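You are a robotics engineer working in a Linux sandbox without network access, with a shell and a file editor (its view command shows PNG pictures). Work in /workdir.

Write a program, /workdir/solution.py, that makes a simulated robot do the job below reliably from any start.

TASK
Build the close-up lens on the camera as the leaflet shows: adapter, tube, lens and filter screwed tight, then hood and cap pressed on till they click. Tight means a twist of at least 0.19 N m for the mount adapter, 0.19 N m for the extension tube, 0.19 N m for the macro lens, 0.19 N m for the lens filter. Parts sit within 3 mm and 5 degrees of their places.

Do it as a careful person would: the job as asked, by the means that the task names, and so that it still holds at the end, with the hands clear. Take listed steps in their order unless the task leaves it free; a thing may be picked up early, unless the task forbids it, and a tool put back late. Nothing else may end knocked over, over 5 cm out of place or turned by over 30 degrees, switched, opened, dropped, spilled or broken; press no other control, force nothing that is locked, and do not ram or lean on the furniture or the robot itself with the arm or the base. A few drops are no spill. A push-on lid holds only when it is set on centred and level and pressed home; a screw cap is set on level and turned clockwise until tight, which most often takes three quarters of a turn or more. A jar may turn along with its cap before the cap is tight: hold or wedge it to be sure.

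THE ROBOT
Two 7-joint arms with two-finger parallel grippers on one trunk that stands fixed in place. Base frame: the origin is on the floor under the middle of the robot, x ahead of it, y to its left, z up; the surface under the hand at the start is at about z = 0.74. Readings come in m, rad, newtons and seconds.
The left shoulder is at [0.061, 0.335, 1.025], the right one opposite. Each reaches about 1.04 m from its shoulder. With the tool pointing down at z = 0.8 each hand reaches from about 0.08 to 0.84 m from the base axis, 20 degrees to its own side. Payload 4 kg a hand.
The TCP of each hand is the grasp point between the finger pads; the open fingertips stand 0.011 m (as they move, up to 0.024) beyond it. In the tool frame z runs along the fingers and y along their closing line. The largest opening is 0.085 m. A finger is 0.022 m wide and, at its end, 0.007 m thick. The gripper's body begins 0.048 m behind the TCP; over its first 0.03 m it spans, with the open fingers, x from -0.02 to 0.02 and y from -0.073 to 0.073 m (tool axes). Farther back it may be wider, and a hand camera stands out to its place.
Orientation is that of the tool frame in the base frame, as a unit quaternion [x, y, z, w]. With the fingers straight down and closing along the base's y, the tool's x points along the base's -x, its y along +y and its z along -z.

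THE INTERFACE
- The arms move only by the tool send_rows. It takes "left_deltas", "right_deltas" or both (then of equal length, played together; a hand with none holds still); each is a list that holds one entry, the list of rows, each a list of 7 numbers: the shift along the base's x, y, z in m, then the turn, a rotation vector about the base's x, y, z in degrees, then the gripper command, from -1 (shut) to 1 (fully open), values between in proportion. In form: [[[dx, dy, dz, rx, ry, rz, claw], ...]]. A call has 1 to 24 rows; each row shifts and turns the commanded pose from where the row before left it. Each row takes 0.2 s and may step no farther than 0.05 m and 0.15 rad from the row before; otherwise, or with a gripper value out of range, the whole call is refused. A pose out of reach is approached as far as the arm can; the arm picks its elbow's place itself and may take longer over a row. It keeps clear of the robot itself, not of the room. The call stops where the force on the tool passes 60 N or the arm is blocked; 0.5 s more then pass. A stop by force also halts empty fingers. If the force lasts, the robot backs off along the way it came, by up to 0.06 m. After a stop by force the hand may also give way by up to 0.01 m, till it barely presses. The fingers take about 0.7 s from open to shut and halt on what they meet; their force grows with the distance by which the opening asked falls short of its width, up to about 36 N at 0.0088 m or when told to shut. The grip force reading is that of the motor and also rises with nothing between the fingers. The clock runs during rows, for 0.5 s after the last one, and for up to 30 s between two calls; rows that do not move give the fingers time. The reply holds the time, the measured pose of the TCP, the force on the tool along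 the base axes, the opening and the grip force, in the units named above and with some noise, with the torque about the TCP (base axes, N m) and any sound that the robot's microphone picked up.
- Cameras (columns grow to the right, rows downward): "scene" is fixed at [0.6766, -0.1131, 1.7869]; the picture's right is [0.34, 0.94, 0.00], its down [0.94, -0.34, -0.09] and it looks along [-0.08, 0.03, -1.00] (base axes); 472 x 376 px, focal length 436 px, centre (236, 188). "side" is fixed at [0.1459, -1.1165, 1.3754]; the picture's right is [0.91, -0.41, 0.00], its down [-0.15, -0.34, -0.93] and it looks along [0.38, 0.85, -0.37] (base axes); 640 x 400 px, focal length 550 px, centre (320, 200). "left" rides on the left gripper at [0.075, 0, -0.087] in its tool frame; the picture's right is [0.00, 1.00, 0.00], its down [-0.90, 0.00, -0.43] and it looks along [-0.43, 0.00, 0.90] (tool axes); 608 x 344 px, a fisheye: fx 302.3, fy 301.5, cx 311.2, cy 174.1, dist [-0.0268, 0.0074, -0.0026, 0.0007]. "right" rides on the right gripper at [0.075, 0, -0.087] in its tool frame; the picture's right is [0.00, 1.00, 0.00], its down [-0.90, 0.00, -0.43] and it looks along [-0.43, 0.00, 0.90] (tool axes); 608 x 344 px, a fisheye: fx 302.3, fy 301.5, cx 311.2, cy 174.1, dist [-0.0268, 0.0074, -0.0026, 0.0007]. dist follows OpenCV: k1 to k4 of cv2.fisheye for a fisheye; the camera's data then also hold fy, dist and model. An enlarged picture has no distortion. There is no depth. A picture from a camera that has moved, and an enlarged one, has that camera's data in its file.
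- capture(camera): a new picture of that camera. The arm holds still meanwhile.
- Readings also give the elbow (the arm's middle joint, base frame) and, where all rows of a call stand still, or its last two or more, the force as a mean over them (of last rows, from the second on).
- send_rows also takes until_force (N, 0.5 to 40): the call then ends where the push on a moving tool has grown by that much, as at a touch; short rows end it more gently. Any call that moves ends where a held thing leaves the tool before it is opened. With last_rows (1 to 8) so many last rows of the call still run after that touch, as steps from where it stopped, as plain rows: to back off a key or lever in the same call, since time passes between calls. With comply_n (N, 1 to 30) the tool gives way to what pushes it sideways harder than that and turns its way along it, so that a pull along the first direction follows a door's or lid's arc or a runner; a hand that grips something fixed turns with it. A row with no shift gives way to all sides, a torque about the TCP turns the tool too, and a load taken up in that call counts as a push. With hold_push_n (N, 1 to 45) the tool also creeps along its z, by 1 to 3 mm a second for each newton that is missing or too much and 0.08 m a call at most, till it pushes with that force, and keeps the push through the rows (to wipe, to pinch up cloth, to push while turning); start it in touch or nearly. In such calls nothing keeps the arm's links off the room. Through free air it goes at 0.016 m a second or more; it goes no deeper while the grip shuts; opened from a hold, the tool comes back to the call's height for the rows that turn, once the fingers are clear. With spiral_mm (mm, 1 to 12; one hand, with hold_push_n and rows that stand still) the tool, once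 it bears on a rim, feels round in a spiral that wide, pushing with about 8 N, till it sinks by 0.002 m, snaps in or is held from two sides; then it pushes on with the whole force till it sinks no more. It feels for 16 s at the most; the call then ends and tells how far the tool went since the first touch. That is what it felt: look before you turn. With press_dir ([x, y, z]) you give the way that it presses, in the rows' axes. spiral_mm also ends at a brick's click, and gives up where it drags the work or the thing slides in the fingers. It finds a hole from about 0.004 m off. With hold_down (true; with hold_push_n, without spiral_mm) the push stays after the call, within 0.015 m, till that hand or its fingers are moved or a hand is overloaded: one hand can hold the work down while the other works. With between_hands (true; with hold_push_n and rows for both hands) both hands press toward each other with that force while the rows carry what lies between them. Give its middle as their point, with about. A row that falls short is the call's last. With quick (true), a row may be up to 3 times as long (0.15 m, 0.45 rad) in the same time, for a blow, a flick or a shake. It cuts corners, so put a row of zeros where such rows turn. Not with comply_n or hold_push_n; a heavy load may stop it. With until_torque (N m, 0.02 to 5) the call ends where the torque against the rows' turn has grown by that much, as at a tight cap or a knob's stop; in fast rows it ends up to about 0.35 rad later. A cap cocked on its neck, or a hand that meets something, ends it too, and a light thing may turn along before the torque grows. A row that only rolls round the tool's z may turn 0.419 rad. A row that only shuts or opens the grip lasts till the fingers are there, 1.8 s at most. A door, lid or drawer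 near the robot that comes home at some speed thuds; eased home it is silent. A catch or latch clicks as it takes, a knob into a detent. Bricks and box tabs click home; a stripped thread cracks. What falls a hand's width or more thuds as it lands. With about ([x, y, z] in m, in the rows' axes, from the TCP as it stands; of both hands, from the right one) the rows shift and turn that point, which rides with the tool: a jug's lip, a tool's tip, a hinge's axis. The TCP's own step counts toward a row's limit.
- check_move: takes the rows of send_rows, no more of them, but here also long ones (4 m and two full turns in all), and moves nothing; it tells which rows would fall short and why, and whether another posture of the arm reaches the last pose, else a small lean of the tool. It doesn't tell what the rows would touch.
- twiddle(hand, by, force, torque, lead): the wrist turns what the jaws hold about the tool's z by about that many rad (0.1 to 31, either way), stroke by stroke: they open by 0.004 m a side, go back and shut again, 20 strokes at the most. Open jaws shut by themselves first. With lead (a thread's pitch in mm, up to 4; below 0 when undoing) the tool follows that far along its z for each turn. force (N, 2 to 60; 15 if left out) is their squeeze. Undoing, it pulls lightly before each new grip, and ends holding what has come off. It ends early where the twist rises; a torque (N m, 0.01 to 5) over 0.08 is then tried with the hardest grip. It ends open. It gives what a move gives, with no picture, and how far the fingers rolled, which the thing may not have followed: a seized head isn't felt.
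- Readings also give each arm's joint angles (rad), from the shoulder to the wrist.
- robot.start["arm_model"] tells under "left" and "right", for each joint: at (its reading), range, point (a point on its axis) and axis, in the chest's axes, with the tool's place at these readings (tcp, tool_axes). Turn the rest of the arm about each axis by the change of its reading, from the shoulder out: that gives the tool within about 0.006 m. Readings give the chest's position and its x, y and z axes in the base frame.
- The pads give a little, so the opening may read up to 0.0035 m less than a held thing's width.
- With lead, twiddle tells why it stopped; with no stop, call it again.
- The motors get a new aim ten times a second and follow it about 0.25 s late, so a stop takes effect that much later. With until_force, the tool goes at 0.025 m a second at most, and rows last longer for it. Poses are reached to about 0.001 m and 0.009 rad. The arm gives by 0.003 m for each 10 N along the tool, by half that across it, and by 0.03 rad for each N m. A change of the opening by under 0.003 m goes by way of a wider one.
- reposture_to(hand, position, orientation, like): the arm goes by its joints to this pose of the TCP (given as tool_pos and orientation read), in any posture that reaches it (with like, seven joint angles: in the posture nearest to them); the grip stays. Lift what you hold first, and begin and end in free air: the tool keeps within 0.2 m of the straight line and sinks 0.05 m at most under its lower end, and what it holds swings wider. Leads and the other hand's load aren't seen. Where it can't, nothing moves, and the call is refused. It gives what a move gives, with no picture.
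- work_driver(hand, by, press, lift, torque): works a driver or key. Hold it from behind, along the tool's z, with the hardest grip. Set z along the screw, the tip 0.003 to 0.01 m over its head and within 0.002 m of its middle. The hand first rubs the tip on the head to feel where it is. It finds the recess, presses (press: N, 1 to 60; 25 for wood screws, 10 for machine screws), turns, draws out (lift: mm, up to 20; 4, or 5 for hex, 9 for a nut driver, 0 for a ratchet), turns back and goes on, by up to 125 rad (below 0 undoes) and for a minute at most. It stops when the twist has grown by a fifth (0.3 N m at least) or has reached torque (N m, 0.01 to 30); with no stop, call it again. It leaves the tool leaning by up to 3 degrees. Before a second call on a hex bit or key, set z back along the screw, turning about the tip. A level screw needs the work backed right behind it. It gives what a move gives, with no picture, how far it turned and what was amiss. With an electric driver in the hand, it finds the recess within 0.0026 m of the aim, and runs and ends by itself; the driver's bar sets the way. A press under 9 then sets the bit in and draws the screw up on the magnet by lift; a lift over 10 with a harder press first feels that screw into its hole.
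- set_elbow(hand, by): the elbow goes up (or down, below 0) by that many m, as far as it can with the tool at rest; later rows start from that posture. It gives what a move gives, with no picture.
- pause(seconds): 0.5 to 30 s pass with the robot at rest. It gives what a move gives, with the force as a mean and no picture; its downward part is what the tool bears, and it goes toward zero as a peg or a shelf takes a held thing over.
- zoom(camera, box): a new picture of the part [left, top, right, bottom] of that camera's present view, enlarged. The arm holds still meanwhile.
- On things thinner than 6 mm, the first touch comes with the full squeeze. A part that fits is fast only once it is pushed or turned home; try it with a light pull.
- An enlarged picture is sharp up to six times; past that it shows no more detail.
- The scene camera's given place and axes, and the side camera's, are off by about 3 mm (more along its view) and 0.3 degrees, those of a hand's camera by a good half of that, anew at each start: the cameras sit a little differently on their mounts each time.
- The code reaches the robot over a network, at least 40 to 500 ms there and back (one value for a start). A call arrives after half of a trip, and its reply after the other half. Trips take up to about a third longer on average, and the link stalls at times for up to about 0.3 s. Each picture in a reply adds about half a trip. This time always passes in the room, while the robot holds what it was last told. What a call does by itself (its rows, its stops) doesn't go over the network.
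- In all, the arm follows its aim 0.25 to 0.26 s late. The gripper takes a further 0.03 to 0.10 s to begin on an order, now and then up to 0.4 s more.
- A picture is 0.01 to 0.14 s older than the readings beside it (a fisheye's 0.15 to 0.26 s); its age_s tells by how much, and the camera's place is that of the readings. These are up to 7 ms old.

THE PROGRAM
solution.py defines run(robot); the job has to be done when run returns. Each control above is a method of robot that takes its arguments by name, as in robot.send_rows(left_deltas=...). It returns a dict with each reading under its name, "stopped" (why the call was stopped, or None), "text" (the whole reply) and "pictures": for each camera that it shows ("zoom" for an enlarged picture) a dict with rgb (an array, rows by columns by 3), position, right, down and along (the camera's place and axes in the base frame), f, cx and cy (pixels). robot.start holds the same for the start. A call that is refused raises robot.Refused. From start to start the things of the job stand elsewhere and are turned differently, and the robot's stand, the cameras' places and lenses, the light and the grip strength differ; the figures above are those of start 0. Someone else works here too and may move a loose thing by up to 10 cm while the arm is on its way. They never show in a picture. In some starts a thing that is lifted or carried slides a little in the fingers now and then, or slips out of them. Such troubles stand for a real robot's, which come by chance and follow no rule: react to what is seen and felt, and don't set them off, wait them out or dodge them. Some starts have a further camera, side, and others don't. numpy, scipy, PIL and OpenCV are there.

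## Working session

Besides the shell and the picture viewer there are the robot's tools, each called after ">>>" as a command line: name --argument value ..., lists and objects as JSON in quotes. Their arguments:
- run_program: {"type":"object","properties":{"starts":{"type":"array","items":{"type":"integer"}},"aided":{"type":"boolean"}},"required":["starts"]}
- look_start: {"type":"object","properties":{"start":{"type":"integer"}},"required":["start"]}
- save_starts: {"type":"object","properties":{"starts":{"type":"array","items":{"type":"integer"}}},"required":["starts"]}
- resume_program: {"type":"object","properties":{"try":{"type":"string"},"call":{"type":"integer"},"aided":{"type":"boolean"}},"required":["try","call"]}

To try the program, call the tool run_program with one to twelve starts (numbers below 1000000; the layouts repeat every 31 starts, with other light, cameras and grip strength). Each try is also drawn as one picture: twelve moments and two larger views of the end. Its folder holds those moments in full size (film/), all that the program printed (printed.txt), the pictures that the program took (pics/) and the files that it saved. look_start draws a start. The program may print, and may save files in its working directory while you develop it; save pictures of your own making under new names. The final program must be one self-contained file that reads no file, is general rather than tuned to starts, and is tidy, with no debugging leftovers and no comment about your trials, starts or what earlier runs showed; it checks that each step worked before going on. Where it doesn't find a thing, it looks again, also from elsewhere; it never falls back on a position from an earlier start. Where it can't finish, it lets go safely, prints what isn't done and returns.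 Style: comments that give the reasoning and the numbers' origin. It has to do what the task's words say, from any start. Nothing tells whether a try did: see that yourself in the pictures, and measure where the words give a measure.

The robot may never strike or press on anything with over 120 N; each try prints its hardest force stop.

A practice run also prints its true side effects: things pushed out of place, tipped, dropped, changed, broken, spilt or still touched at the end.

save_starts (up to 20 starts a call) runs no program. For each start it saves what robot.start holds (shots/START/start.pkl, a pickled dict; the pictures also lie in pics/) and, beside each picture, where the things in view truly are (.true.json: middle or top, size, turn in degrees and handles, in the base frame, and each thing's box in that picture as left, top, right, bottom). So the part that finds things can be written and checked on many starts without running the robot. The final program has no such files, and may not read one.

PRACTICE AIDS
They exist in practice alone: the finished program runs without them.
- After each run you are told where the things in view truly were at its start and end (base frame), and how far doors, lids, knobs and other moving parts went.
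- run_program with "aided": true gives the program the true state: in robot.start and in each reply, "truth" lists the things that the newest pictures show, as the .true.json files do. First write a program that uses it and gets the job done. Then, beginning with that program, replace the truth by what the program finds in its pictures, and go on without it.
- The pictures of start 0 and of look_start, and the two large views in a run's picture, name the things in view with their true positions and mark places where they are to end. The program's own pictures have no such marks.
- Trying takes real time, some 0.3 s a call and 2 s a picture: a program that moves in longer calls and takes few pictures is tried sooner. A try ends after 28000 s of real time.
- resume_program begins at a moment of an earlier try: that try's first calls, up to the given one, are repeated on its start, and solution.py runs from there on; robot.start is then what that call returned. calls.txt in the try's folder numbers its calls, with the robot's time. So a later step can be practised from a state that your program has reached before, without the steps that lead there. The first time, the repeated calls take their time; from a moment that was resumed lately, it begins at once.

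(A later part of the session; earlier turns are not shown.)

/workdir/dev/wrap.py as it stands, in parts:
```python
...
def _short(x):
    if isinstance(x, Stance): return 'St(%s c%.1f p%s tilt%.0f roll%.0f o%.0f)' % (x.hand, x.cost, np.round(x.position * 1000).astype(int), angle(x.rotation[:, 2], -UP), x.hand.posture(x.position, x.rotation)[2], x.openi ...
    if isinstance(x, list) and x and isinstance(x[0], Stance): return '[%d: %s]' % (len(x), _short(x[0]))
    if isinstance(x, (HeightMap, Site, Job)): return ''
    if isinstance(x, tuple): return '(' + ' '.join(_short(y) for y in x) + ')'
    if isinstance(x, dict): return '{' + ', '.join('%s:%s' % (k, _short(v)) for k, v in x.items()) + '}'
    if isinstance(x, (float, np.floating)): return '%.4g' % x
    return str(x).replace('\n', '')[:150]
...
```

```bash
cd /workdir && cut -c1-210 runs/013_start0/log.txt | grep -v "go_to" | head -170
```

```text
   3.9    . l 14  [ 350.9  450.5 1080.3] t0.2 F [-1.  -0.9  0. ] Mz 0.00 w85.1 j [ 0.  -0.   1.4  2. ] 
   7.8    . r 14  [ 351.4 -449.8 1080.7] t0.3 F [-0.1  0.   1.1] Mz -0.05 w85.1 j [ 0.1 -1.1  1.4  1.9] 
   7.8  > calibrate  left
  13.1      . l 18  [635.1 -75.3 863. ] t7.0 F [-0.5  0.2  0.4] Mz -0.03 w85.1 j [ 1.1 -0.3  1.2  1.6] 
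  13.1   = best_fit mount [(632.8 -91.3 795.0 tilt 0.0 az 0), (632.8 -85.3 795.0 tilt 0.0 az 0), (632.8 -79.3 795.0 tilt 0.0 az 0), (632.8 -73.3 795.0 tilt 0.0 az 0), (632.8 -6 [pic1] 0.003 0.5 -> ((645.1 -69.0
  19.1      . l 14  [638.8 -73.5 864.9] t6.7 F [-0.5 -0.3 -0.2] Mz 0.01 w85.1 j [ 1.  -0.   1.2  0.2] 
  19.1   = best_fit mount [(632.8 -91.3 795.0 tilt 0.0 az 0), (632.8 -85.3 795.0 tilt 0.0 az 0), (632.8 -79.3 795.0 tilt 0.0 az 0), (632.8 -73.3 795.0 tilt 0.0 az 0), (632.8 -6 [pic2] 0.003 0.5 -> ((645.6 -71.8
  25.1      . l 14  [637.3 -75.1 865.2] t6.9 F [ 0.3  0.3 -0.2] Mz 0.01 w85.1 j [ 1.   0.3  1.2 -1.3] 
  25.1   = best_fit mount [(632.8 -91.3 795.0 tilt 0.0 az 0), (632.8 -85.3 795.0 tilt 0.0 az 0), (632.8 -79.3 795.0 tilt 0.0 az 0), (632.8 -73.3 795.0 tilt 0.0 az 0), (632.8 -6 [pic3] 0.003 0.5 -> ((647.9 -71.0
  29.9      . l 8  [638.6 -74.6 864.4] t7.1 F [-0.5  0.1  0.6] Mz 0.02 w85.1 j [ 1.   0.4  1.2 -2. ] 
  29.9   = best_fit mount [(632.8 -91.3 795.0 tilt 0.0 az 0), (632.8 -85.3 795.0 tilt 0.0 az 0), (632.8 -79.3 795.0 tilt 0.0 az 0), (632.8 -73.3 795.0 tilt 0.0 az 0), (632.8 -6 [pic4] 0.003 0.5 -> ((648.1 -70.1
  29.9  camera_error [-0.346 -1.695 -0.26 ] centre [646.412 -70.2  ] [0.65, -0.07, 0.761]
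  29.9  > calibrate  right
  38.1      . l 24  [ 349.   450.4 1081. ] t0.2 F [ 0.9 -0.1  0.4] Mz 0.00 w85.1 j [0.  0.2 1.4 2. ] 
  39.0      . l 1  [ 349.2  450.2 1080.8] t0.1 F [ 0.4 -0.4 -0.7] Mz -0.01 w85.1 j [0.  0.2 1.4 2. ] 
  43.2      . r 16  [645.7 -71.1 864.6] t0.4 F [-0.8 -0.3 -0.2] Mz 0.02 w85.1 j [ 1.1 -0.9  1.4  1.6] 
  43.2   = best_fit mount [(634.4 -82.2 795.0 tilt 0.0 az 0), (634.4 -76.2 795.0 tilt 0.0 az 0), (634.4 -70.2 795.0 tilt 0.0 az 0), (634.4 -64.2 795.0 tilt 0.0 az 0), (634.4 -5 [pic5] 0.003 0.5 -> ((646.8 -69.7
  49.2      . r 14  [647.  -69.2 864.3] t0.2 F [ 1.2  0.2 -0.3] Mz -0.03 w85.1 j [ 1.  -0.6  1.3  0.1] 
  49.2   = best_fit mount [(634.4 -82.2 795.0 tilt 0.0 az 0), (634.4 -76.2 795.0 tilt 0.0 az 0), (634.4 -70.2 795.0 tilt 0.0 az 0), (634.4 -64.2 795.0 tilt 0.0 az 0), (634.4 -5 [pic6] 0.003 0.5 -> ((645.9 -68.8
  55.2      . r 14  [646.6 -69.7 866. ] t0.0 F [-0.4  0.1 -0.4] Mz 0.03 w85.1 j [ 1.  -0.3  1.3 -1.3] 
  55.2   = best_fit mount [(634.4 -82.2 795.0 tilt 0.0 az 0), (634.4 -76.2 795.0 tilt 0.0 az 0), (634.4 -70.2 795.0 tilt 0.0 az 0), (634.4 -64.2 795.0 tilt 0.0 az 0), (634.4 -5 [pic7] 0.003 0.5 -> ((646.9 -68.2
  60.3      . r 9  [646.9 -70.1 865.4] t0.2 F [-0.4 -0.4  0.2] Mz -0.03 w85.1 j [ 1.  -0.1  1.3 -2.1] 
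  60.3   = best_fit mount [(634.4 -82.2 795.0 tilt 0.0 az 0), (634.4 -76.2 795.0 tilt 0.0 az 0), (634.4 -70.2 795.0 tilt 0.0 az 0), (634.4 -64.2 795.0 tilt 0.0 az 0), (634.4 -5 [pic8] 0.003 0.5 -> ((647.8 -68.6
  60.3  camera_error [ 0.488  0.679 -5.933] centre [646.886 -68.939] [0.65, -0.07, 0.761]
  60.3  > locate  adapter
  60.3   > survey  []
  68.4       . r 24  [ 360.  -434.5 1071.2] t0.6 F [ 0.7  0.1 -0.6] Mz 0.00 w85.1 j [ 0.1 -1.3  1.4  1.6] 
  69.8       . r 3  [ 348.2 -450.8 1078.9] t0.4 F [ 0.2 -0.2 -0.5] Mz -0.02 w85.1 j [ 0.2 -1.4  1.4  1.8] 
  73.8       . l 15  [ 567.3  -12.2 1051.4] t7.2 F [ 0.7 -0.4 -0.5] Mz -0.02 w85.1 j [ 0.7 -0.2  1.5  0.9] 
  77.0       . l 6  [ 591.6  108.3 1051.6] t0.3 F [ 0.5 -0.5  0.4] Mz 0.00 w85.1 j [ 0.7 -0.2  1.6  1.1] 
  80.3       . l 6  [ 592.4  267.6 1048.1] t0.3 F [-1.1  0.   1. ] Mz -0.01 w85.1 j [ 0.6 -0.2  1.5  1.4] 
  84.4       . l 10  [ 350.   449.4 1080.9] t0.3 F [-0.5  0.  -0.2] Mz 0.01 w85.1 j [ 0.  -0.   1.4  2. ] 
  88.0       . r 13  [ 595.9 -108.5 1052.1] t0.3 F [-0.3  0.7 -0.5] Mz 0.00 w85.1 j [ 0.8 -0.9  1.7  0.9] 
  91.2       . r 6  [ 591.4 -269.3 1049.8] t0.3 F [ 0.  -0.4 -0.2] Mz -0.01 w85.1 j [ 0.7 -1.   1.6  1.1] 
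  94.5       . r 6  [ 616.6 -402.7 1052.7] t0.4 F [-0.7  0.3  0.3] Mz 0.00 w85.1 j [ 0.8 -1.   1.7  1.3] 
  94.5    = search  [adapter, tube, lens, filter, hood, cap] [pic9, pic10, pic11, pic12, pic13, pic14, pic15, pic16, pic17, pic18, pic19, pic20] [ 0.351 -0.489] [0.851 0.351] 0.0005 -> {cap:((750.8 -159.5 758.6
  94.5          cap (750.8 -159.5 758.6 tilt 1.7 az -128) 0.59 TRUE [ 750 -160  758] tilt 0
  94.5          filter (573.6 39.5 757.1 tilt 2.5 az -177) 0.65 TRUE [573  40 757] tilt 0
  94.5          tube (654.2 174.3 767.4 tilt 0.2 az -158) 0.71 TRUE [654 175 767] tilt 0
  94.5          lens (670.3 -252.3 782.3 tilt 0.7 az 149) 0.73 TRUE [ 669 -253  782] tilt 0
  94.5          hood (760.9 -77.0 762.4 tilt 0.8 az 170) 0.64 TRUE [758 -77 766] tilt 0
  94.5          adapter (542.3 -139.1 759.5 tilt 0.9 az -80) 0.58 TRUE [ 541 -140  760] tilt 0
  94.5   > inspect  adapter (542.3 -139.1 759.5 tilt 0.9 az -80)
 128.5       . r 11  [ 542.4 -139.7  884.7] t0.5 F [-0.4 -0.1  0.7] Mz 0.00 w85.1 j [ 0.9 -1.   1.2  1.1] 
 135.0       . r 24  [ 541.3 -138.9  884.2] t0.3 F [-0.4  1.  -0.3] Mz 0.00 w85.1 j [ 0.7 -0.2  1.  -1.6] 
 136.1       . r 2  [ 541.3 -138.7  884.2] t0.3 F [0.  0.2 0.2] Mz -0.01 w85.1 j [ 0.7 -0.2  1.  -1.5] 
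 136.1    = search  [adapter] [pic21, pic22] [ 0.495 -0.186] [ 0.589 -0.092] 0.00035 -> {adapter:((541.8 -139.1 760.6 tilt 0.3 az -96) 0.7933)}  
 136.1          adapter (541.8 -139.1 760.6 tilt 0.3 az -96) 0.79 TRUE [ 541 -140  760] tilt 0
 136.1    = settle adapter [(542.3 -139.1 759.5 tilt 0.9 az -80)] [pic21, pic22] 0.00035 -> ((541.8 -139.1 760.6 tilt 0.2 az -71) 0.794) TRUE [ 541 -140  760] tilt 0 
 136.1    = fit adapter (541.8 -139.1 760.6 tilt 0.2 az -71) [pic21, pic22] 0.0015 3 -> ((541.8 -139.1 760.6 tilt 0.2 az -19) 0.7593) TRUE [ 541 -140  760] tilt 0 
 136.1   = inspect -> (541.8 -139.1 760.6 tilt 0.2 az -19) TRUE [ 541 -140  760] tilt 0 4s
 136.1  = locate -> (541.8 -139.1 760.6 tilt 0.2 az -19) TRUE [ 541 -140  760] tilt 0 47s
 136.1  > pick_up  adapter (541.8 -139.1 760.6 tilt 0.2 az -19)
 136.1   = pickups  [left, right] adapter (541.8 -139.1 760.6 tilt 0.2 az -19)  [0.411 0.   ] -> [40: St(right c1.1 p[ 542 -139  778] tilt0 roll221 o74)] TRUE [ 541 -140  760] tilt 0 
 144.1      . r 8  [ 543.5 -138.9  842.4] t0.4 F [ 0.6  0.3 -0.5] Mz 0.00 w74.3 j [ 0.7 -0.4  0.9 -1. ] 
 144.1   > approach  St(right c1.1 p[ 542 -139  778] tilt0 roll221 o74) adapter (541.8 -139.1 760.6 tilt 0.2 az -19)
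 144.1    = fit adapter (541.8 -139.1 760.6 tilt 0.2 az -19) [pic23] [0.002, 0.002, 0.0003] 1 -> ((541.9 -139.2 760.5 tilt 0.3 az -173) 0.865) TRUE [ 541 -140  760] tilt 0 
 148.3      . r 9 {'until_force': 5} [ 541.3 -140.9  778.9] t0.4 F [-0.3  0.3 -0.2] Mz 0.02 w74.3 j [ 0.8 -0.4  0.8 -1. ] 
 148.3    = fit adapter (541.9 -139.2 760.5 tilt 0.3 az -173) [pic24] [0.002, 0.002, 0.0003] 1 -> ((542.1 -139.1 760.6 tilt 0.7 az 136) 0.8044) TRUE [ 541 -140  760] tilt 0 
 150.2      . r 3 {'until_force': 5} [ 542.1 -138.5  777.4] t0.3 F [ 0.3 -0.2  0.7] Mz 0.00 w74.3 j [ 0.8 -0.4  0.8 -1. ] 
 151.6      . r 3 {'until_force': 5} [ 542.  -138.5  778.5] t0.4 F [ 0.8 -0.3 -0.1] Mz -0.04 w74.3 j [ 0.8 -0.4  0.8 -1. ] 
 152.9      . r 3 {'until_force': 5} [ 542.7 -139.9  778.7] t0.4 F [0.4 0.2 1. ] Mz 0.01 w74.3 j [ 0.8 -0.4  0.8 -1. ] 
 154.3      . r 3 {'until_force': 5} [ 542.4 -138.8  777.3] t0.4 F [-0.1 -0.3  0.7] Mz -0.01 w74.3 j [ 0.8 -0.4  0.8 -1. ] 
 154.3   = approach -> (542.1 -139.1 760.6 tilt 0.7 az 136) TRUE [ 541 -140  760] tilt 0 
 156.2     . r 1  [ 542.3 -138.9  777.4] t0.4 F [ 0.9 -0.5  0.5] Mz -0.04 w56.2 j [ 0.8 -0.4  0.8 -1. ] 
 158.2     . r 4 {'until_force': 5} [ 542.6 -139.1  796.7] t0.4 F [-0.3  0.4 -0.1] Mz 0.03 w56.2 j [ 0.8 -0.4  0.8 -1. ] 
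 159.9     . r 5  [ 542.5 -140.2  842. ] t0.4 F [ 0.5  0.5 -1.3] Mz 0.00 w56.2 j [ 0.7 -0.4  0.9 -1. ] 
 159.9  > deliver  right
 159.9   > measure_grip  right
 159.9    = fit adapter (542.3 -140.4 825.2 tilt 0.7 az 136) [pic25] 0.002 4 -> ((542.4 -139.1 824.6 tilt 0.4 az 103) 0.8649) TRUE [ 542 -140  825] tilt 0 
 159.9   = measure_grip -> True  
 159.9   = deliveries  right adapter (-0.4 -1.0 17.4 tilt 179.4 az -162) [ 0.456 -0.04 ]  -> (0.02835 stack (646.9 -68.9 803.5 tilt 0.0 az 0) [30: St(right c0.0 p[647 -70 821] tilt1 roll204 o74)]) TRUE [ 542 -1
 163.4      . r 7  [649.1 -69.  897.4] t0.6 F [-1.2 -0.3 -0.6] Mz 0.00 w56.2 j [ 1.  -0.4  1.4 -0.6] 
 163.4   > set_in  St(right c0.0 p[647 -70 821] tilt1 roll204 o74)
 163.4    > measure_grip  right
 163.4     = fit adapter (648.6 -67.9 880.1 tilt 0.2 az -116) [pic26] 0.002 4 -> ((648.7 -68.0 880.1 tilt 0.3 az -86) 0.8417) TRUE [648 -69 880] tilt 0 
 163.4    = measure_grip -> True  
 163.4    = best_fit mount [(646.9 -68.9 795.0 tilt 0.0 az 0)] [pic27] [0.003, 0.003, 0.0005] 0.5 -> ((646.8 -69.1 795.2 tilt 0.2 az 130) 0.5033)  
 163.4    > set_down  St(right c0.0 p[647 -70 821] tilt1 roll204 o74) (646.8 -69.1 803.5 tilt 0.0 az 0)
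 166.3       . r 6  [646.1 -69.4 844.4] t0.2 F [ 0.  -0.2  0.2] Mz -0.01 w56.2 j [ 1.  -0.4  1.3 -0.6] 
 168.1       . r 4 {'until_force': 5} [647.6 -70.6 830. ] t0.7 F [-0.1 -0.7 -0.2] Mz 0.02 w56.2 j [ 1.  -0.4  1.2 -0.6] 
 169.4       . r 3 {'until_force': 5} [646.9 -69.2 829.7] t0.8 F [ 0.  -0.3 -0.7] Mz 0.00 w56.2 j [ 1.  -0.4  1.3 -0.6] 
 170.8       . r 3 {'until_force': 5} [646.4 -70.3 829.5] t0.2 F [ 0.8  0.  -0.3] Mz 0.00 w56.2 j [ 1.  -0.4  1.2 -0.6] 
 172.2       . r 3 {'until_force': 5} [647.6 -70.6 830.1] t0.6 F [ 0.2  0.  -0.6] Mz 0.00 w56.2 j [ 1.  -0.4  1.2 -0.6] 
 175.9       . r 16 {'until_force': 3} [647.1 -70.2 820.7] t0.3 F [-0.2  0.5  0.5] Mz 0.02 w56.2 j [ 1.  -0.4  1.2 -0.6] stopped in row 15 (right hand): the force on the tool changed by as much as
 177.0       . r 1  [647.  -70.2 820.5] t0.3 F [-0.8 -0.5  0.4] Mz 0.00 w74.1 j [ 1.  -0.4  1.2 -0.6] 
 178.8       . r 4 {'until_force': 5} [647.  -70.5 836. ] t0.3 F [ 0.3  0.2 -0.5] Mz 0.00 w74.1 j [ 1.  -0.4  1.2 -0.6] 
 178.8  > locate  adapter
 178.8   > inspect  adapter (646.8 -69.3 803.4 tilt 0.1 az 139)
 182.8       . r 13  [647.2 -70.1 927.3] t0.5 F [1.2 0.2 0.1] Mz 0.02 w85.1 j [ 0.9 -0.2  1.4 -1.8] 
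 189.4       . r 24  [647.7 -68.9 926.9] t0.4 F [-0.5 -0.1 -0.1] Mz 0.00 w85.1 j [ 1.  -0.8  1.5  1.1] 
 190.6       . r 2  [647.6 -69.5 927.9] t0.2 F [-0.2 -0.4 -0.1] Mz -0.02 w85.1 j [ 1.  -0.8  1.5  1.1] 
 190.6    = search  [adapter] [pic28, pic29] [ 0.6   -0.116] [ 0.694 -0.022] 0.00035 -> {adapter:((647.2 -69.6 803.3 tilt 0.2 az 110) 0.7427)}  2s
 190.6          adapter (647.2 -69.6 803.3 tilt 0.2 az 110) 0.74 TRUE [646 -70 804] tilt 0
 190.6    = settle adapter [(646.8 -69.3 803.4 tilt 0.1 az 139)] [pic28, pic29] 0.00035 -> ((647.2 -69.6 803.3 tilt 0.2 az 106) 0.7428) TRUE [646 -70 804] tilt 0 
 190.6    = fit adapter (647.2 -69.6 803.3 tilt 0.2 az 106) [pic28, pic29] 0.0015 3 -> ((647.2 -69.6 803.4 tilt 0.2 az 74) 0.7108) TRUE [646 -70 804] tilt 0 
 190.6   = inspect -> (647.2 -69.6 803.4 tilt 0.2 az 74) TRUE [646 -70 804] tilt 0 4s
 190.6  = locate -> (647.2 -69.6 803.4 tilt 0.2 az 74) TRUE [646 -70 804] tilt 0 4s
 190.6  > fasten  adapter (647.2 -69.6 803.4 tilt 0.2 az 74)
 190.6   > straddle  adapter (647.2 -69.6 803.4 tilt 0.2 az 74)
 197.6       . r 11  [647.5 -70.  861.8] t0.2 F [-0.2  0.7 -0.2] Mz 0.00 w70.0 j [ 1.  -0.5  1.3  0.1] 
 197.6    > approach  St(right c3.9 p[647 -70 822] tilt0 roll164 o70) adapter (647.2 -69.6 803.4 tilt 0.2 az 74)
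 197.6     = fit adapter (647.2 -69.6 803.4 tilt 0.2 az 74) [pic30] [0.002, 0.002, 0.0003] 1 -> ((647.5 -70.0 803.8 tilt 0.3 az 177) 0.829) TRUE [646 -70 804] tilt 0 
 200.9       . r 6 {'until_force': 5} [646.5 -69.3 821.6] t0.3 F [-0.1  0.2  0.9] Mz 0.00 w70.0 j [ 1.1 -0.5  1.2  0. ] 
 200.9     = fit adapter (647.5 -70.0 803.8 tilt 0.3 az 177) [pic31] [0.002, 0.002, 0.0003] 1 -> ((647.0 -69.6 803.6 tilt 0.7 az -168) 0.7568) TRUE [646 -70 804] tilt 0 
 202.7       . r 3 {'until_force': 5} [647.4 -69.9 821.3] t0.2 F [-0.4 -0.2  0.5] Mz 0.01 w70.0 j [ 1.1 -0.5  1.2  0. ] 
 204.1       . r 3 {'until_force': 5} [646.8 -68.6 821.5] t0.2 F [-0.2  0.1  0.1] Mz -0.02 w70.0 j [ 1.1 -0.5  1.2  0. ] 
 205.4       . r 3 {'until_force': 5} [647.6 -69.9 822. ] t0.4 F [-0.6  0.4  0.3] Mz 0.00 w70.0 j [ 1.1 -0.5  1.2  0. ] 
 206.8       . r 3 {'until_force': 5} [646.6 -69.6 821. ] t0.2 F [ 0.2 -0.2  0. ] Mz 0.02 w70.0 j [ 1.1 -0.5  1.2  0. ] 
 206.8    = approach -> (647.0 -69.6 803.6 tilt 0.7 az -168) TRUE [646 -70 804] tilt 0 
 206.8   = straddle -> right TRUE [646 -70 804] tilt 0 
 206.8   > screw  right adapter
 270.0      . r twiddle {'by': 23, 'force': 15, 'torque': 0.25, 'lead': 1} [646.3 -68.8 820.5] t0.7 F [0.1 0.6 0. ] Mz 0.04 w69.4 j [ 1.   0.5  1.2 -2.8]  fingers rolled=15.882
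 270.0   ! screw Setback('the mount adapter has not come tight: it turns freely')
 271.0     . r 1  [646.3 -68.8 820.6] t0.7 F [-0.7  0.1 -0.4] Mz 0.04 w69.4 j [ 1.   0.5  1.2 -2.8] 
 271.0  ! fasten Setback('the mount adapter has not come tight: it turns freely')
 271.0  > recover 
 271.9     . l 1  [ 350.3  449.7 1080.7] t0.3 F [0.8 0.5 0.6] Mz -0.01 w85.1 j [ 0.  -0.   1.4  2. ] 
 274.3     . r 5 {'until_force': 10} [647.2 -68.4 850.7] t0.7 F [ 0.4  0.5 -0.6] Mz 0.00 w69.4 j [ 1.   0.5  1.3 -2.8] 
 274.3  > locate  adapter
 274.3   > inspect  adapter (647.2 -69.6 803.4 tilt 0.2 az 74)
 274.3       check: right hand would fall short: row 3, 4, 5, 6, 7, 8, 9, 10, 11, 12, 13, 14, 15 (row 3: joint 7 at its end (1 is at the shoulder); short by 0.002 m and 0.087 rad; another posture of the arm rea
 278.2       . r 11  [646.7 -70.4 928.4] t0.3 F [0.3 0.  0.2] Mz -0.01 w85.0 j [ 0.9  0.3  1.4 -1.7] 
 284.7       . r 24  [646.1 -70.4 927. ] t0.2 F [-1.1  0.  -0.4] Mz -0.02 w85.0 j [ 0.9 -0.3  1.4  1.2] 
 285.9       . r 2  [645.9 -69.9 927.2] t0.2 F [ 0.5 -0.7 -1.2] Mz 0.00 w85.0 j [ 0.9 -0.3  1.4  1.2] 
 285.9    = search  [adapter] [pic32, pic33] [ 0.6   -0.117] [ 0.694 -0.023] 0.00035 -> {adapter:((646.8 -68.7 800.7 tilt 0.4 az 39) 0.7324)}  3s
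 285.9          adapter (646.8 -68.7 800.7 tilt 0.4 az 39) 0.73 TRUE [646 -69 801] tilt 0
 285.9    = settle adapter [(647.2 -69.6 803.4 tilt 0.2 az 74)] [pic32, pic33] 0.00035 -> ((646.8 -68.7 800.7 tilt 0.3 az 42) 0.7299) TRUE [646 -69 801] tilt 0 
 285.9    = fit adapter (646.8 -68.7 800.7 tilt 0.4 az 39) [pic32, pic33] 0.0015 3 -> ((646.8 -68.7 800.8 tilt 0.4 az 39) 0.6777) TRUE [646 -69 801] tilt 0 
 285.9   = inspect -> (646.8 -68.7 800.8 tilt 0.4 az 39) TRUE [646 -69 801] tilt 0 5s
 285.9  = locate -> (646.8 -68.7 800.8 tilt 0.4 az 39) TRUE [646 -69 801] tilt 0 5s
 285.9  > fasten  adapter (646.8 -68.7 800.8 tilt 0.4 az 39)
 285.9   > straddle  adapter (646.8 -68.7 800.8 tilt 0.4 az 39)
 293.6       . r 10  [648.  -67.3 860.2] t0.2 F [ 1.1 -0.2  0.7] Mz 0.03 w70.4 j [ 1.  -0.1  1.3  0.2] 
 293.6    > approach  St(right c4.0 p[647 -69 819] tilt0 roll164 o70) adapter (646.8 -68.7 800.8 tilt 0.4 az 39)
 293.6     = fit adapter (646.8 -68.7 800.8 tilt 0.4 az 39) [pic34] [0.002, 0.002, 0.0003] 1 -> ((646.8 -68.7 801.1 tilt 0.5 az -172) 0.8598) TRUE [646 -69 801] tilt 0 
 296.9       . r 7 {'until_force': 5} [645.9 -69.1 818.4] t0.2 F [-1.  -0.3  0.3] Mz -0.03 w70.4 j [ 1.  -0.1  1.2  0.2] 
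 296.9     = fit adapter (646.8 -68.7 801.1 tilt 0.5 az -172) [pic35] [0.002, 0.002, 0.0003] 1 -> ((646.8 -68.4 800.9 tilt 0.6 az -172) 0.7947) TRUE [646 -69 801] tilt 0 
 298.8       . r 3 {'until_force': 5} [646.6 -69.4 818.8] t0.3 F [-0.5 -0.5  0.1] Mz 0.03 w70.4 j [ 1.  -0.1  1.2  0.2] 
 300.2       . r 3 {'until_force': 5} [646.8 -67.6 819.9] t0.2 F [ 0.7 -0.1  0.5] Mz 0.04 w70.4 j [ 1.  -0.1  1.2  0.2] 
 301.5       . r 3 {'until_force': 5} [647.2 -69.  818.4] t0.2 F [-0.1 -0.3 -0.2] Mz -0.03 w70.4 j [ 1.  -0.1  1.2  0.2] 
 302.9       . r 3 {'until_force': 5} [647.  -68.6 819.1] t0.3 F [-0.4  0.2  0. ] Mz 0.04 w70.4 j [ 1.  -0.1  1.2  0.2] 
 302.9    = approach -> (646.8 -68.4 800.9 tilt 0.6 az -172) TRUE [646 -69 801] tilt 0 
 302.9   = straddle -> right TRUE [646 -69 801] tilt 0 
 302.9   > screw  right adapter
 319.9      . r twiddle {'by': 23, 'force': 15, 'torque': 0.25, 'lead': 1} [645.9 -68.9 819.6] t0.3 F [0.  0.2 0.2] Mz 0.02 w69.8 j [ 1.   0.3  1.2 -1.4] the twist at the wrist rose to the torque asked for fing
 321.5      . r 4  [645.8 -68.9 819.5] t0.3 F [0.1 0.1 0.3] Mz 0.02 w69.8 j [ 1.   0.3  1.2 -1.4] 
 323.4      . r 1  [646.1 -68.9 819.7] t0.4 F [-0.8  0.4  1.2] Mz 0.00 w55.6 j [ 1.   0.3  1.2 -1.4] 
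 324.9      . r 4  [645.8 -68.7 819.7] t0.4 F [-1.3 -0.7  0. ] Mz 0.33 w55.6 j [ 1.   0.3  1.2 -1.5] 
 326.5      . r 4  [645.8 -68.7 819.7] t0.4 F [-0.5 -1.   0.3] Mz 0.35 w55.6 j [ 1.   0.3  1.2 -1.5] 
 328.1      . r 4  [645.8 -68.7 819.7] t0.4 F [ 0.1  0.5 -0.5] Mz 0.34 w55.6 j [ 1.   0.3  1.2 -1.5] 
 329.6      . r 4  [645.8 -68.6 819.7] t0.4 F [-0.6 -0.3 -0.4] Mz 0.39 w55.6 j [ 1.   0.3  1.2 -1.5] 
 330.8     . r 1  [645.8 -68.7 819.8] t0.4 F [-1.  -0.7 -0.2] Mz 0.02 w71.1 j [ 1.   0.3  1.2 -1.5] 
 332.6     . r 4 {'until_force': 5} [645.4 -68.2 833.9] t0.4 F [ 0.  -0.2  0. ] Mz 0.01 w71.1 j [ 1.   0.3  1.2 -1.5] 
 332.6   > locate  adapter
 332.6    > inspect  adapter (646.8 -68.7 800.8 tilt 0.4 az 39)
 335.1        . r 6  [647.6 -69.7 925.6] t0.3 F [-0.2  0.3  0.9] Mz -0.05 w85.2 j [ 0.9  0.4  1.4 -1.9] 
 341.6        . r 24  [647.  -69.5 926.1] t0.3 F [ 1.2  0.7 -0.1] Mz 0.00 w85.2 j [ 0.9 -0.2  1.4  1. ] 
 342.8        . r 2  [646.8 -69.  926.6] t0.2 F [0.4 0.2 0.1] Mz 0.01 w85.2 j [ 0.9 -0.2  1.4  1. ] 
 342.8     = search  [adapter] [pic36, pic37] [ 0.6   -0.116] [ 0.694 -0.022] 0.00035 -> {adapter:((646.5 -68.6 800.6 tilt 0.5 az 2) 0.7449)}  
 342.8           adapter (646.5 -68.6 800.6 tilt 0.5 az 2) 0.74 TRUE [646 -69 801] tilt 0
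 342.8     = settle adapter [(646.8 -68.7 800.8 tilt 0.4 az 39)] [pic36, pic37] 0.00035 -> ((646.5 -68.6 800.6 tilt 0.5 az 3) 0.7448) TRUE [646 -69 801] tilt 0 
 342.8     = fit adapter (646.5 -68.6 800.6 tilt 0.5 az 2) [pic36, pic37] 0.0015 3 -> ((646.5 -68.6 800.7 tilt 0.6 az 5) 0.7155) TRUE [646 -69 801] tilt 0 
 342.8    = inspect -> (646.5 -68.6 800.7 tilt 0.6 az 5) TRUE [646 -69 801] tilt 0 3s
 342.8   = locate -> (646.5 -68.6 800.7 tilt 0.6 az 5) TRUE [646 -69 801] tilt 0 3s
 342.8  > finish 
 350.1     . r 15  [ 349.8 -450.9 1080.7] t0.3 F [ 0.3  0.1 -0.5] Mz 0.03 w85.2 j [ 0.  -0.1  1.4  2. ] 
```

```bash
cd /workdir && python3 - <<'E'
p='/workdir/dev/wrap.py'; s=open(p).read()
s=s.replace("    if isinstance(x, (HeightMap, Site, Job)): return ''\n","    if isinstance(x, (HeightMap, Site, Job)): return ''\n    if isinstance(x, list) and len(x) > 3: return '[%s..%s]' % (_short(x[0]), len(x))\n")
open(p,'w').write(s)
E
grep -v "go_to" runs/013_start30/log.txt | sed 's/\[(.*\[pic/[pic/' | cut -c1-230 | grep -v " \. [lr] " | sed -n 1,62p; grep -v "go_to" runs/013_start17/log.txt | sed 's/\[(.*\[pic/[pic/' | cut -c1-230 | grep -v " \. [lr] " | sed -n 1,90p
```

```text
   8.0  > calibrate  left
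  12.9   = best_fit mount [pic1] 0.003 0.5 -> ((598.5 80.7 795.2 tilt 0.3 az 104) 0.7645)  
  19.0   = best_fit mount [pic2] 0.003 0.5 -> ((595.1 82.7 794.9 tilt 0.4 az -154) 0.7428)  
  25.2   = best_fit mount [pic3] 0.003 0.5 -> ((592.9 79.4 795.2 tilt 0.3 az -95) 0.7657)  
  30.4   = best_fit mount [pic4] 0.003 0.5 -> ((594.4 77.2 795.2 tilt 0.2 az -15) 0.7944)  
  30.4  camera_error [2.457 1.524 0.122] centre [595.703  79.912] [0.6, 0.08, 0.761]
  30.4  > calibrate  right
  44.8   = best_fit mount [pic5] 0.003 0.5 -> ((594.4 79.5 796.9 tilt 0.2 az -28) 0.7448)  
  51.2   = best_fit mount [pic6] 0.003 0.5 -> ((596.7 80.6 797.0 tilt 0.3 az -143) 0.7714)  
  57.4   = best_fit mount [pic7] 0.003 0.5 -> ((597.7 78.2 796.7 tilt 0.3 az 160) 0.7733)  
  62.4   = best_fit mount [pic8] 0.003 0.5 -> ((597.1 77.4 796.8 tilt 0.2 az 128) 0.7609)  
  62.4  camera_error [-1.589  0.787  1.833] centre [596.136  78.825] [0.6, 0.08, 0.761]
  62.4  > locate  adapter
  62.4   > survey  []
  97.7    = search  [adapter, tube, lens, filter, hood, cap] [pic9, pic10, pic11, pic12, pic13, pic14, pic15, pic16, pic17, pic18, pic19, pic20] [ 0.3   -0.341] [0.8   0.499] 0.0005 -> {cap:((458.1 -1.3 751.8 tilt 13.5 az -176) 0.
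  97.7          cap (458.1 -1.3 751.8 tilt 13.5 az -176) 0.58 TRUE [458  -1 753] tilt 15
  97.7          filter (691.3 -37.3 756.2 tilt 1.6 az -139) 0.70 TRUE [691 -37 757] tilt 0
  97.7          tube (680.2 329.7 768.4 tilt 0.5 az 109) 0.78 TRUE [680 330 767] tilt 0
  97.7          lens (596.1 -173.8 781.9 tilt 0.6 az 115) 0.79 TRUE [ 596 -173  782] tilt 0
  97.7          hood (487.6 139.8 765.5 tilt 0.1 az 136) 0.68 TRUE [487 140 766] tilt 0
  97.7          adapter (726.0 130.0 758.6 tilt 29.6 az 0) 0.60 TRUE [725 130 759] tilt 30
  97.7   > inspect  adapter (726.0 130.0 758.6 tilt 29.6 az 0)
 142.6    = search  [adapter] [pic21, pic22] [0.679 0.083] [0.773 0.177] 0.00035 -> {adapter:((725.2 129.9 758.6 tilt 29.7 az -1) 0.7111)}  
 142.6          adapter (725.2 129.9 758.6 tilt 29.7 az -1) 0.71 TRUE [725 130 759] tilt 30
 142.6    = settle adapter [pic21, pic22] 0.00035 -> ((725.2 129.9 758.6 tilt 29.7 az -1) 0.7081) TRUE [725 130 759] tilt 30 
 142.6    = fit adapter (725.2 129.9 758.6 tilt 29.7 az -1) [pic21, pic22] 0.0015 3 -> ((725.2 129.9 758.7 tilt 29.7 az -0) 0.6796) TRUE [725 130 759] tilt 30 
 142.6   = inspect -> (725.2 129.9 758.7 tilt 29.7 az -0) TRUE [725 130 759] tilt 30 4s
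 142.6  = locate -> (725.2 129.9 758.7 tilt 29.7 az -0) TRUE [725 130 759] tilt 30 47s
 142.6  > pick_up  adapter (725.2 129.9 758.7 tilt 29.7 az -0)
 142.6   = pickups  [left, right] adapter (725.2 129.9 758.7 tilt 29.7 az -0)  [ 0.405 -0.16 ] -> [45: St(left c4.2 p[730 130 780] tilt0 roll197 o74)] TRUE [725 130 759] tilt 30 4s
 154.4   > approach  St(left c4.2 p[730 130 780] tilt0 roll197 o74) adapter (725.2 129.9 758.7 tilt 29.7 az -0)
 154.4    = fit adapter (725.2 129.9 758.7 tilt 29.7 az -0) [pic23] [0.002, 0.002, 0.0003] 1 -> ((724.8 130.2 758.8 tilt 30.2 az -0) 0.8168) TRUE [725 130 759] tilt 30 
 158.8    = fit adapter (724.8 130.2 758.8 tilt 30.2 az -0) [pic24] [0.002, 0.002, 0.0003] 1 -> ((724.6 129.6 758.8 tilt 29.9 az -0) 0.8356) TRUE [725 130 759] tilt 30 
 162.4   = approach -> (724.6 129.6 758.8 tilt 29.9 az -0) TRUE [725 130 759] tilt 30 
 168.4  > deliver  left
 168.4   > measure_grip  left
 168.4    = fit adapter (726.4 129.1 824.9 tilt 30.3 az 0) [pic25] 0.002 4 -> ((726.6 128.9 824.7 tilt 29.3 az 0) 0.8668) TRUE [727 129 825] tilt 30 
 168.4   = measure_grip -> True  
 168.4   = deliveries  left adapter (-4.7 0.1 21.9 tilt 150.2 az -0) [ 0.405 -0.16 ]  -> (1.49 stack (596.1 78.8 803.5 tilt 0.0 az 0) [19: St(left c1.5 p[601  84 825] tilt30 roll53 o74)]) TRUE [727 129 825] tilt 30 
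 174.9   > set_in  St(left c1.5 p[601  84 825] tilt30 roll53 o74)
 174.9    > measure_grip  left
 174.9     = fit adapter (611.4 99.1 872.6 tilt 0.1 az 76) [pic26] 0.002 4 -> ((610.3 98.2 873.5 tilt 0.4 az 70) 0.8956) TRUE [611  99 873] tilt 0 
 174.9     = best_fit adapter [pic26] 0.003 8 -> ((610.3 98.2 873.5 tilt 0.4 az 73) 0.8963) TRUE [611  99 873] tilt 0 3s
 174.9    = measure_grip -> True  3s
 174.9    = best_fit mount [pic27] [0.003, 0.003, 0.0005] 0.5 -> ((595.2 79.2 795.2 tilt 0.2 az -138) 0.3482)  
 174.9   ! set_in Setback("the camera's mount is not to be seen at its place")
 174.9  ! deliver Setback("the camera's mount is not to be seen at its place")
 174.9  > recover 
 180.2  > deliver  left
 180.2   > measure_grip  left
 180.2    = fit adapter (610.2 98.4 873.6 tilt 0.5 az 77) [pic28] 0.002 4 -> ((610.3 98.3 873.5 tilt 0.4 az 86) 0.897) TRUE [611  99 873] tilt 0 
 180.2   = measure_grip -> True  
 180.2   = deliveries  left adapter (-3.1 0.4 22.0 tilt 150.4 az 0) [ 0.405 -0.16 ]  -> (1.481 stack (596.1 78.8 803.5 tilt 0.0 az 0) [19: St(left c1.5 p[602  85 824] tilt30 roll54 o74)]) TRUE [611  99 873] tilt 0 
 183.0   > set_in  St(left c1.5 p[602  85 824] tilt30 roll54 o74)
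 183.0    > measure_grip  left
 183.0     = fit adapter (613.0 100.4 874.0 tilt 0.3 az -56) [pic29] 0.002 4 -> ((613.0 100.2 874.0 tilt 0.3 az -35) 0.8967) TRUE [614 101 874] tilt 1 
 183.0    = measure_grip -> True  
 183.0    = best_fit mount [pic30] [0.003, 0.003, 0.0005] 0.5 -> ((595.5 79.1 795.0 tilt 0.2 az -130) 0.3814)  
 183.0   ! set_in Setback("the camera's mount is not to be seen at its place")
 183.0  ! deliver Setback("the camera's mount is not to be seen at its place")
 183.0  > recover 
 185.2  > deliver  left
   8.0  > calibrate  left
  13.3   = best_fit mount [pic1] 0.003 0.5 -> ((648.8 -19.9 793.4 tilt 0.1 az 49) 0.7291)  
  19.6   = best_fit mount [pic2] 0.003 0.5 -> ((646.1 -16.3 793.3 tilt 0.2 az -53) 0.7866)  
  25.9   = best_fit mount [pic3] 0.003 0.5 -> ((642.7 -18.7 793.2 tilt 0.1 az -147) 0.7943)  
  31.0   = best_fit mount [pic4] 0.003 0.5 -> ((643.0 -21.1 793.6 tilt 0.1 az 179) 0.7941)  
  31.0  camera_error [ 1.817  2.577 -1.618] centre [645.724 -19.382] [0.65, -0.02, 0.761]
  31.0  > calibrate  right
  44.9   = best_fit mount [pic5] 0.003 0.5 -> ((644.8 -21.6 791.9 tilt 0.3 az -96) 0.7871)  
  51.2   = best_fit mount [pic6] 0.003 0.5 -> ((644.4 -19.4 791.6 tilt 0.2 az -141) 0.7949)  
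  57.4   = best_fit mount [pic7] 0.003 0.5 -> ((646.5 -19.4 792.0 tilt 0.2 az -144) 0.7731)  
  62.7   = best_fit mount [pic8] 0.003 0.5 -> ((647.0 -20.5 791.7 tilt 0.1 az 11) 0.7382)  
  62.7  camera_error [ 0.145  1.413 -3.199] centre [645.617 -20.44 ] [0.65, -0.02, 0.761]
  62.7  > locate  adapter
  62.7   > survey  []
  98.6    = search  [adapter, tube, lens, filter, hood, cap] [pic9, pic10, pic11, pic12, pic13, pic14, pic15, pic16, pic17, pic18, pic19, pic20] [ 0.35 -0.44] [0.85 0.4 ] 0.0005 -> {cap:((578.1 -324.3 755.8 tilt 26.8 az -90) 0.723
  98.6          cap (578.1 -324.3 755.8 tilt 26.8 az -90) 0.72 TRUE [ 578 -324  757] tilt 27
  98.6          filter (636.8 106.2 756.7 tilt 1.5 az -160) 0.74 TRUE [637 105 757] tilt 0
  98.6          tube (519.2 121.9 763.7 tilt 29.4 az -180) 0.75 TRUE [519 121 764] tilt 29
  98.6          lens (728.0 -169.7 782.1 tilt 0.4 az -172) 0.79 TRUE [ 728 -170  782] tilt 0
  98.6          hood (799.6 176.5 754.7 tilt 0.5 az -129) 0.77 TRUE [800 175 755] tilt 0
  98.6          adapter (651.9 -316.8 759.0 tilt 0.4 az -62) 0.71 TRUE [ 652 -317  760] tilt 0
  98.6   > inspect  adapter (651.9 -316.8 759.0 tilt 0.4 az -62)
 139.2    = search  [adapter] [pic21, pic22] [ 0.605 -0.364] [ 0.699 -0.27 ] 0.00035 -> {adapter:((651.8 -317.3 760.0 tilt 0.4 az -82) 0.8372)}  
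 139.2          adapter (651.8 -317.3 760.0 tilt 0.4 az -82) 0.84 TRUE [ 652 -317  760] tilt 0
 139.2    = settle adapter [pic21, pic22] 0.00035 -> ((651.7 -317.3 760.0 tilt 0.4 az -83) 0.8373) TRUE [ 652 -317  760] tilt 0 
 139.2    = fit adapter (651.7 -317.3 760.0 tilt 0.4 az -83) [pic21, pic22] 0.0015 3 -> ((651.8 -317.3 760.0 tilt 0.4 az -89) 0.8198) TRUE [ 652 -317  760] tilt 0 
 139.2   = inspect -> (651.8 -317.3 760.0 tilt 0.4 az -89) TRUE [ 652 -317  760] tilt 0 3s
 139.2  = locate -> (651.8 -317.3 760.0 tilt 0.4 az -89) TRUE [ 652 -317  760] tilt 0 44s
 139.2  > pick_up  adapter (651.8 -317.3 760.0 tilt 0.4 az -89)
 139.2   = pickups  [left, right] adapter (651.8 -317.3 760.0 tilt 0.4 az -89)  [0.455 0.   ] -> [] TRUE [ 652 -317  760] tilt 0 6s
 139.2   > make_room  adapter (651.8 -317.3 760.0 tilt 0.4 az -89)
 139.2    > locate  cap
 139.2     > inspect  cap (578.1 -324.3 755.8 tilt 26.8 az -90)
 158.3      = search  [cap] [pic23, pic24] [ 0.531 -0.371] [ 0.625 -0.277] 0.00035 -> {cap:((577.8 -324.9 757.0 tilt 27.1 az -90) 0.9144)}  
 158.3            cap (577.8 -324.9 757.0 tilt 27.1 az -90) 0.91 TRUE [ 578 -324  757] tilt 27
 158.3      = settle cap [pic23, pic24] 0.00035 -> ((577.8 -324.9 757.0 tilt 27.1 az -90) 0.9133) TRUE [ 578 -324  757] tilt 27 
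 158.3      = fit cap (577.8 -324.9 757.0 tilt 27.1 az -90) [pic23, pic24] 0.0015 3 -> ((577.8 -324.9 757.0 tilt 27.1 az -90) 0.9045) TRUE [ 578 -324  757] tilt 27 
 158.3     = inspect -> (577.8 -324.9 757.0 tilt 27.1 az -90) TRUE [ 578 -324  757] tilt 27 3s
 158.3    = locate -> (577.8 -324.9 757.0 tilt 27.1 az -90) TRUE [ 578 -324  757] tilt 27 3s
 158.3    > pick_up  cap (577.8 -324.9 757.0 tilt 27.1 az -90)
 158.3     = pickups  [left, right] cap (577.8 -324.9 757.0 tilt 27.1 az -90)  [0.455 0.   ] -> [35: St(right c9.1 p[ 580 -330  776] tilt17 roll103 o74)] TRUE [ 578 -324  757] tilt 27 5s
 170.1     > approach  St(right c9.1 p[ 580 -330  776] tilt17 roll103 o74) cap (577.8 -324.9 757.0 tilt 27.1 az -90)
 170.1      = fit cap (577.8 -324.9 757.0 tilt 27.1 az -90) [pic25] [0.002, 0.002, 0.0003] 1 -> ((578.3 -325.3 756.7 tilt 27.1 az -90) 0.9219) TRUE [ 578 -324  757] tilt 27 
 174.4      = fit cap (578.3 -325.3 756.7 tilt 27.1 az -90) [pic26] [0.002, 0.002, 0.0003] 1 -> ((578.0 -325.3 756.6 tilt 27.1 az -90) 0.8569) TRUE [ 578 -324  757] tilt 27 
 180.6     = approach -> (578.0 -325.3 756.6 tilt 27.1 az -90) TRUE [ 578 -324  757] tilt 27 
 189.9  > deliver  right
 189.9   > measure_grip  right
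 189.9    = fit cap (590.4 -356.7 820.0 tilt 27.1 az -90) [pic27] 0.002 4 -> ((589.8 -356.4 815.3 tilt 23.9 az -84) 0.7921) TRUE [ 590 -355  816] tilt 24 
 189.9    = best_fit cap [pic27] 0.003 8 -> ((589.8 -356.3 815.3 tilt 24.0 az -84) 0.8198) TRUE [ 590 -355  816] tilt 24 2s
 189.9   = measure_grip -> True  2s
 189.9   = deliveries  right cap (-1.4 0.3 24.5 tilt 170.1 az -179) [0.455 0.   ]  -> (5.494 table (454.6 0.0 747.0 tilt 0.0 az 0) [31: St(right c0.5 p[449   1 771] tilt10 roll68 o74)]) TRUE [ 590 -355  816] tilt 24 
 198.3  ! deliver Setback('the hood cap slipped out of the right hand')
 198.3  > recover 
 201.7  > locate  adapter
 201.7   > inspect  adapter (651.8 -317.3 760.0 tilt 0.4 az -89)
 211.7    = search  [adapter] [pic28, pic29] [ 0.605 -0.364] [ 0.699 -0.27 ] 0.00035 -> {adapter:((651.7 -317.3 760.4 tilt 0.5 az -94) 0.8633)}  
 211.7          adapter (651.7 -317.3 760.4 tilt 0.5 az -94) 0.86 TRUE [ 652 -317  760] tilt 0
 211.7    = settle adapter [pic28, pic29] 0.00035 -> ((651.7 -317.3 760.4 tilt 0.5 az -94) 0.8632) TRUE [ 652 -317  760] tilt 0 
 211.7    = fit adapter (651.7 -317.3 760.4 tilt 0.5 az -94) [pic28, pic29] 0.0015 3 -> ((651.7 -317.3 760.5 tilt 0.5 az -98) 0.8385) TRUE [ 652 -317  760] tilt 0 
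 211.7   = inspect -> (651.7 -317.3 760.5 tilt 0.5 az -98) TRUE [ 652 -317  760] tilt 0 3s
 211.7  = locate -> (651.7 -317.3 760.5 tilt 0.5 az -98) TRUE [ 652 -317  760] tilt 0 3s
 211.7  > pick_up  adapter (651.7 -317.3 760.5 tilt 0.5 az -98)
 211.7   = pickups  [left, right] adapter (651.7 -317.3 760.5 tilt 0.5 az -98)  [ 0.455 -0.16 ] -> [] TRUE [ 652 -317  760] tilt 0 6s
 211.7   > make_room  adapter (651.7 -317.3 760.5 tilt 0.5 az -98)
 211.7   ! make_room Setback('there is no room to grip the mount adapter')
 211.7  ! pick_up Setback('there is no room to grip the mount adapter')
 211.7  > recover 
 222.8  > locate  adapter
 222.8   > inspect  adapter (651.7 -317.3 760.5 tilt 0.5 az -98)
 231.4    = search  [adapter] [pic30, pic31] [ 0.605 -0.364] [ 0.699 -0.27 ] 0.00035 -> {adapter:((651.8 -317.3 760.4 tilt 0.3 az -109) 0.8298)}  
 231.4          adapter (651.8 -317.3 760.4 tilt 0.3 az -109) 0.83 TRUE [ 652 -317  760] tilt 0
 231.4    = settle adapter [pic30, pic31] 0.00035 -> ((651.8 -317.3 760.4 tilt 0.3 az -108) 0.8301) TRUE [ 652 -317  760] tilt 0 
 231.4    = fit adapter (651.8 -317.3 760.4 tilt 0.3 az -108) [pic30, pic31] 0.0015 3 -> ((651.8 -317.3 760.4 tilt 0.4 az -107) 0.8096) TRUE [ 652 -317  760] tilt 0 
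 231.4   = inspect -> (651.8 -317.3 760.4 tilt 0.4 az -107) TRUE [ 652 -317  760] tilt 0 3s
 231.4  = locate -> (651.8 -317.3 760.4 tilt 0.4 az -107) TRUE [ 652 -317  760] tilt 0 3s
 231.4  > pick_up  adapter (651.8 -317.3 760.4 tilt 0.4 az -107)
 231.4   = pickups  [left, right] adapter (651.8 -317.3 760.4 tilt 0.4 az -107)  [ 0.455 -0.16 ] -> [] TRUE [ 652 -317  760] tilt 0 6s
 231.4   > make_room  adapter (651.8 -317.3 760.4 tilt 0.4 az -107)
 231.4   ! make_room Setback('there is no room to grip the mount adapter')
 231.4  ! pick_up Setback('there is no room to grip the mount adapter')
 231.4  > recover 
 242.2  > locate  adapter
 242.2   > inspect  adapter (651.8 -317.3 760.4 tilt 0.4 az -107)
 250.5    = search  [adapter] [pic32, pic33] [ 0.605 -0.364] [ 0.699 -0.27 ] 0.00035 -> {adapter:((651.6 -317.1 760.6 tilt 0.4 az -91) 0.8214)}  
 250.5          adapter (651.6 -317.1 760.6 tilt 0.4 az -91) 0.82 TRUE [ 652 -317  760] tilt 0
 250.5    = settle adapter [pic32, pic33] 0.00035 -> ((651.6 -317.1 760.6 tilt 0.5 az -82) 0.8149) TRUE [ 652 -317  760] tilt 0 
 250.5    = fit adapter (651.6 -317.1 760.6 tilt 0.4 az -91) [pic32, pic33] 0.0015 3 -> ((651.6 -317.1 760.6 tilt 0.4 az -96) 0.7925) TRUE [ 652 -317  760] tilt 0 
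 250.5   = inspect -> (651.6 -317.1 760.6 tilt 0.4 az -96) TRUE [ 652 -317  760] tilt 0 3s
 250.5  = locate -> (651.6 -317.1 760.6 tilt 0.4 az -96) TRUE [ 652 -317  760] tilt 0 3s
 250.5  > pick_up  adapter (651.6 -317.1 760.6 tilt 0.4 az -96)
```

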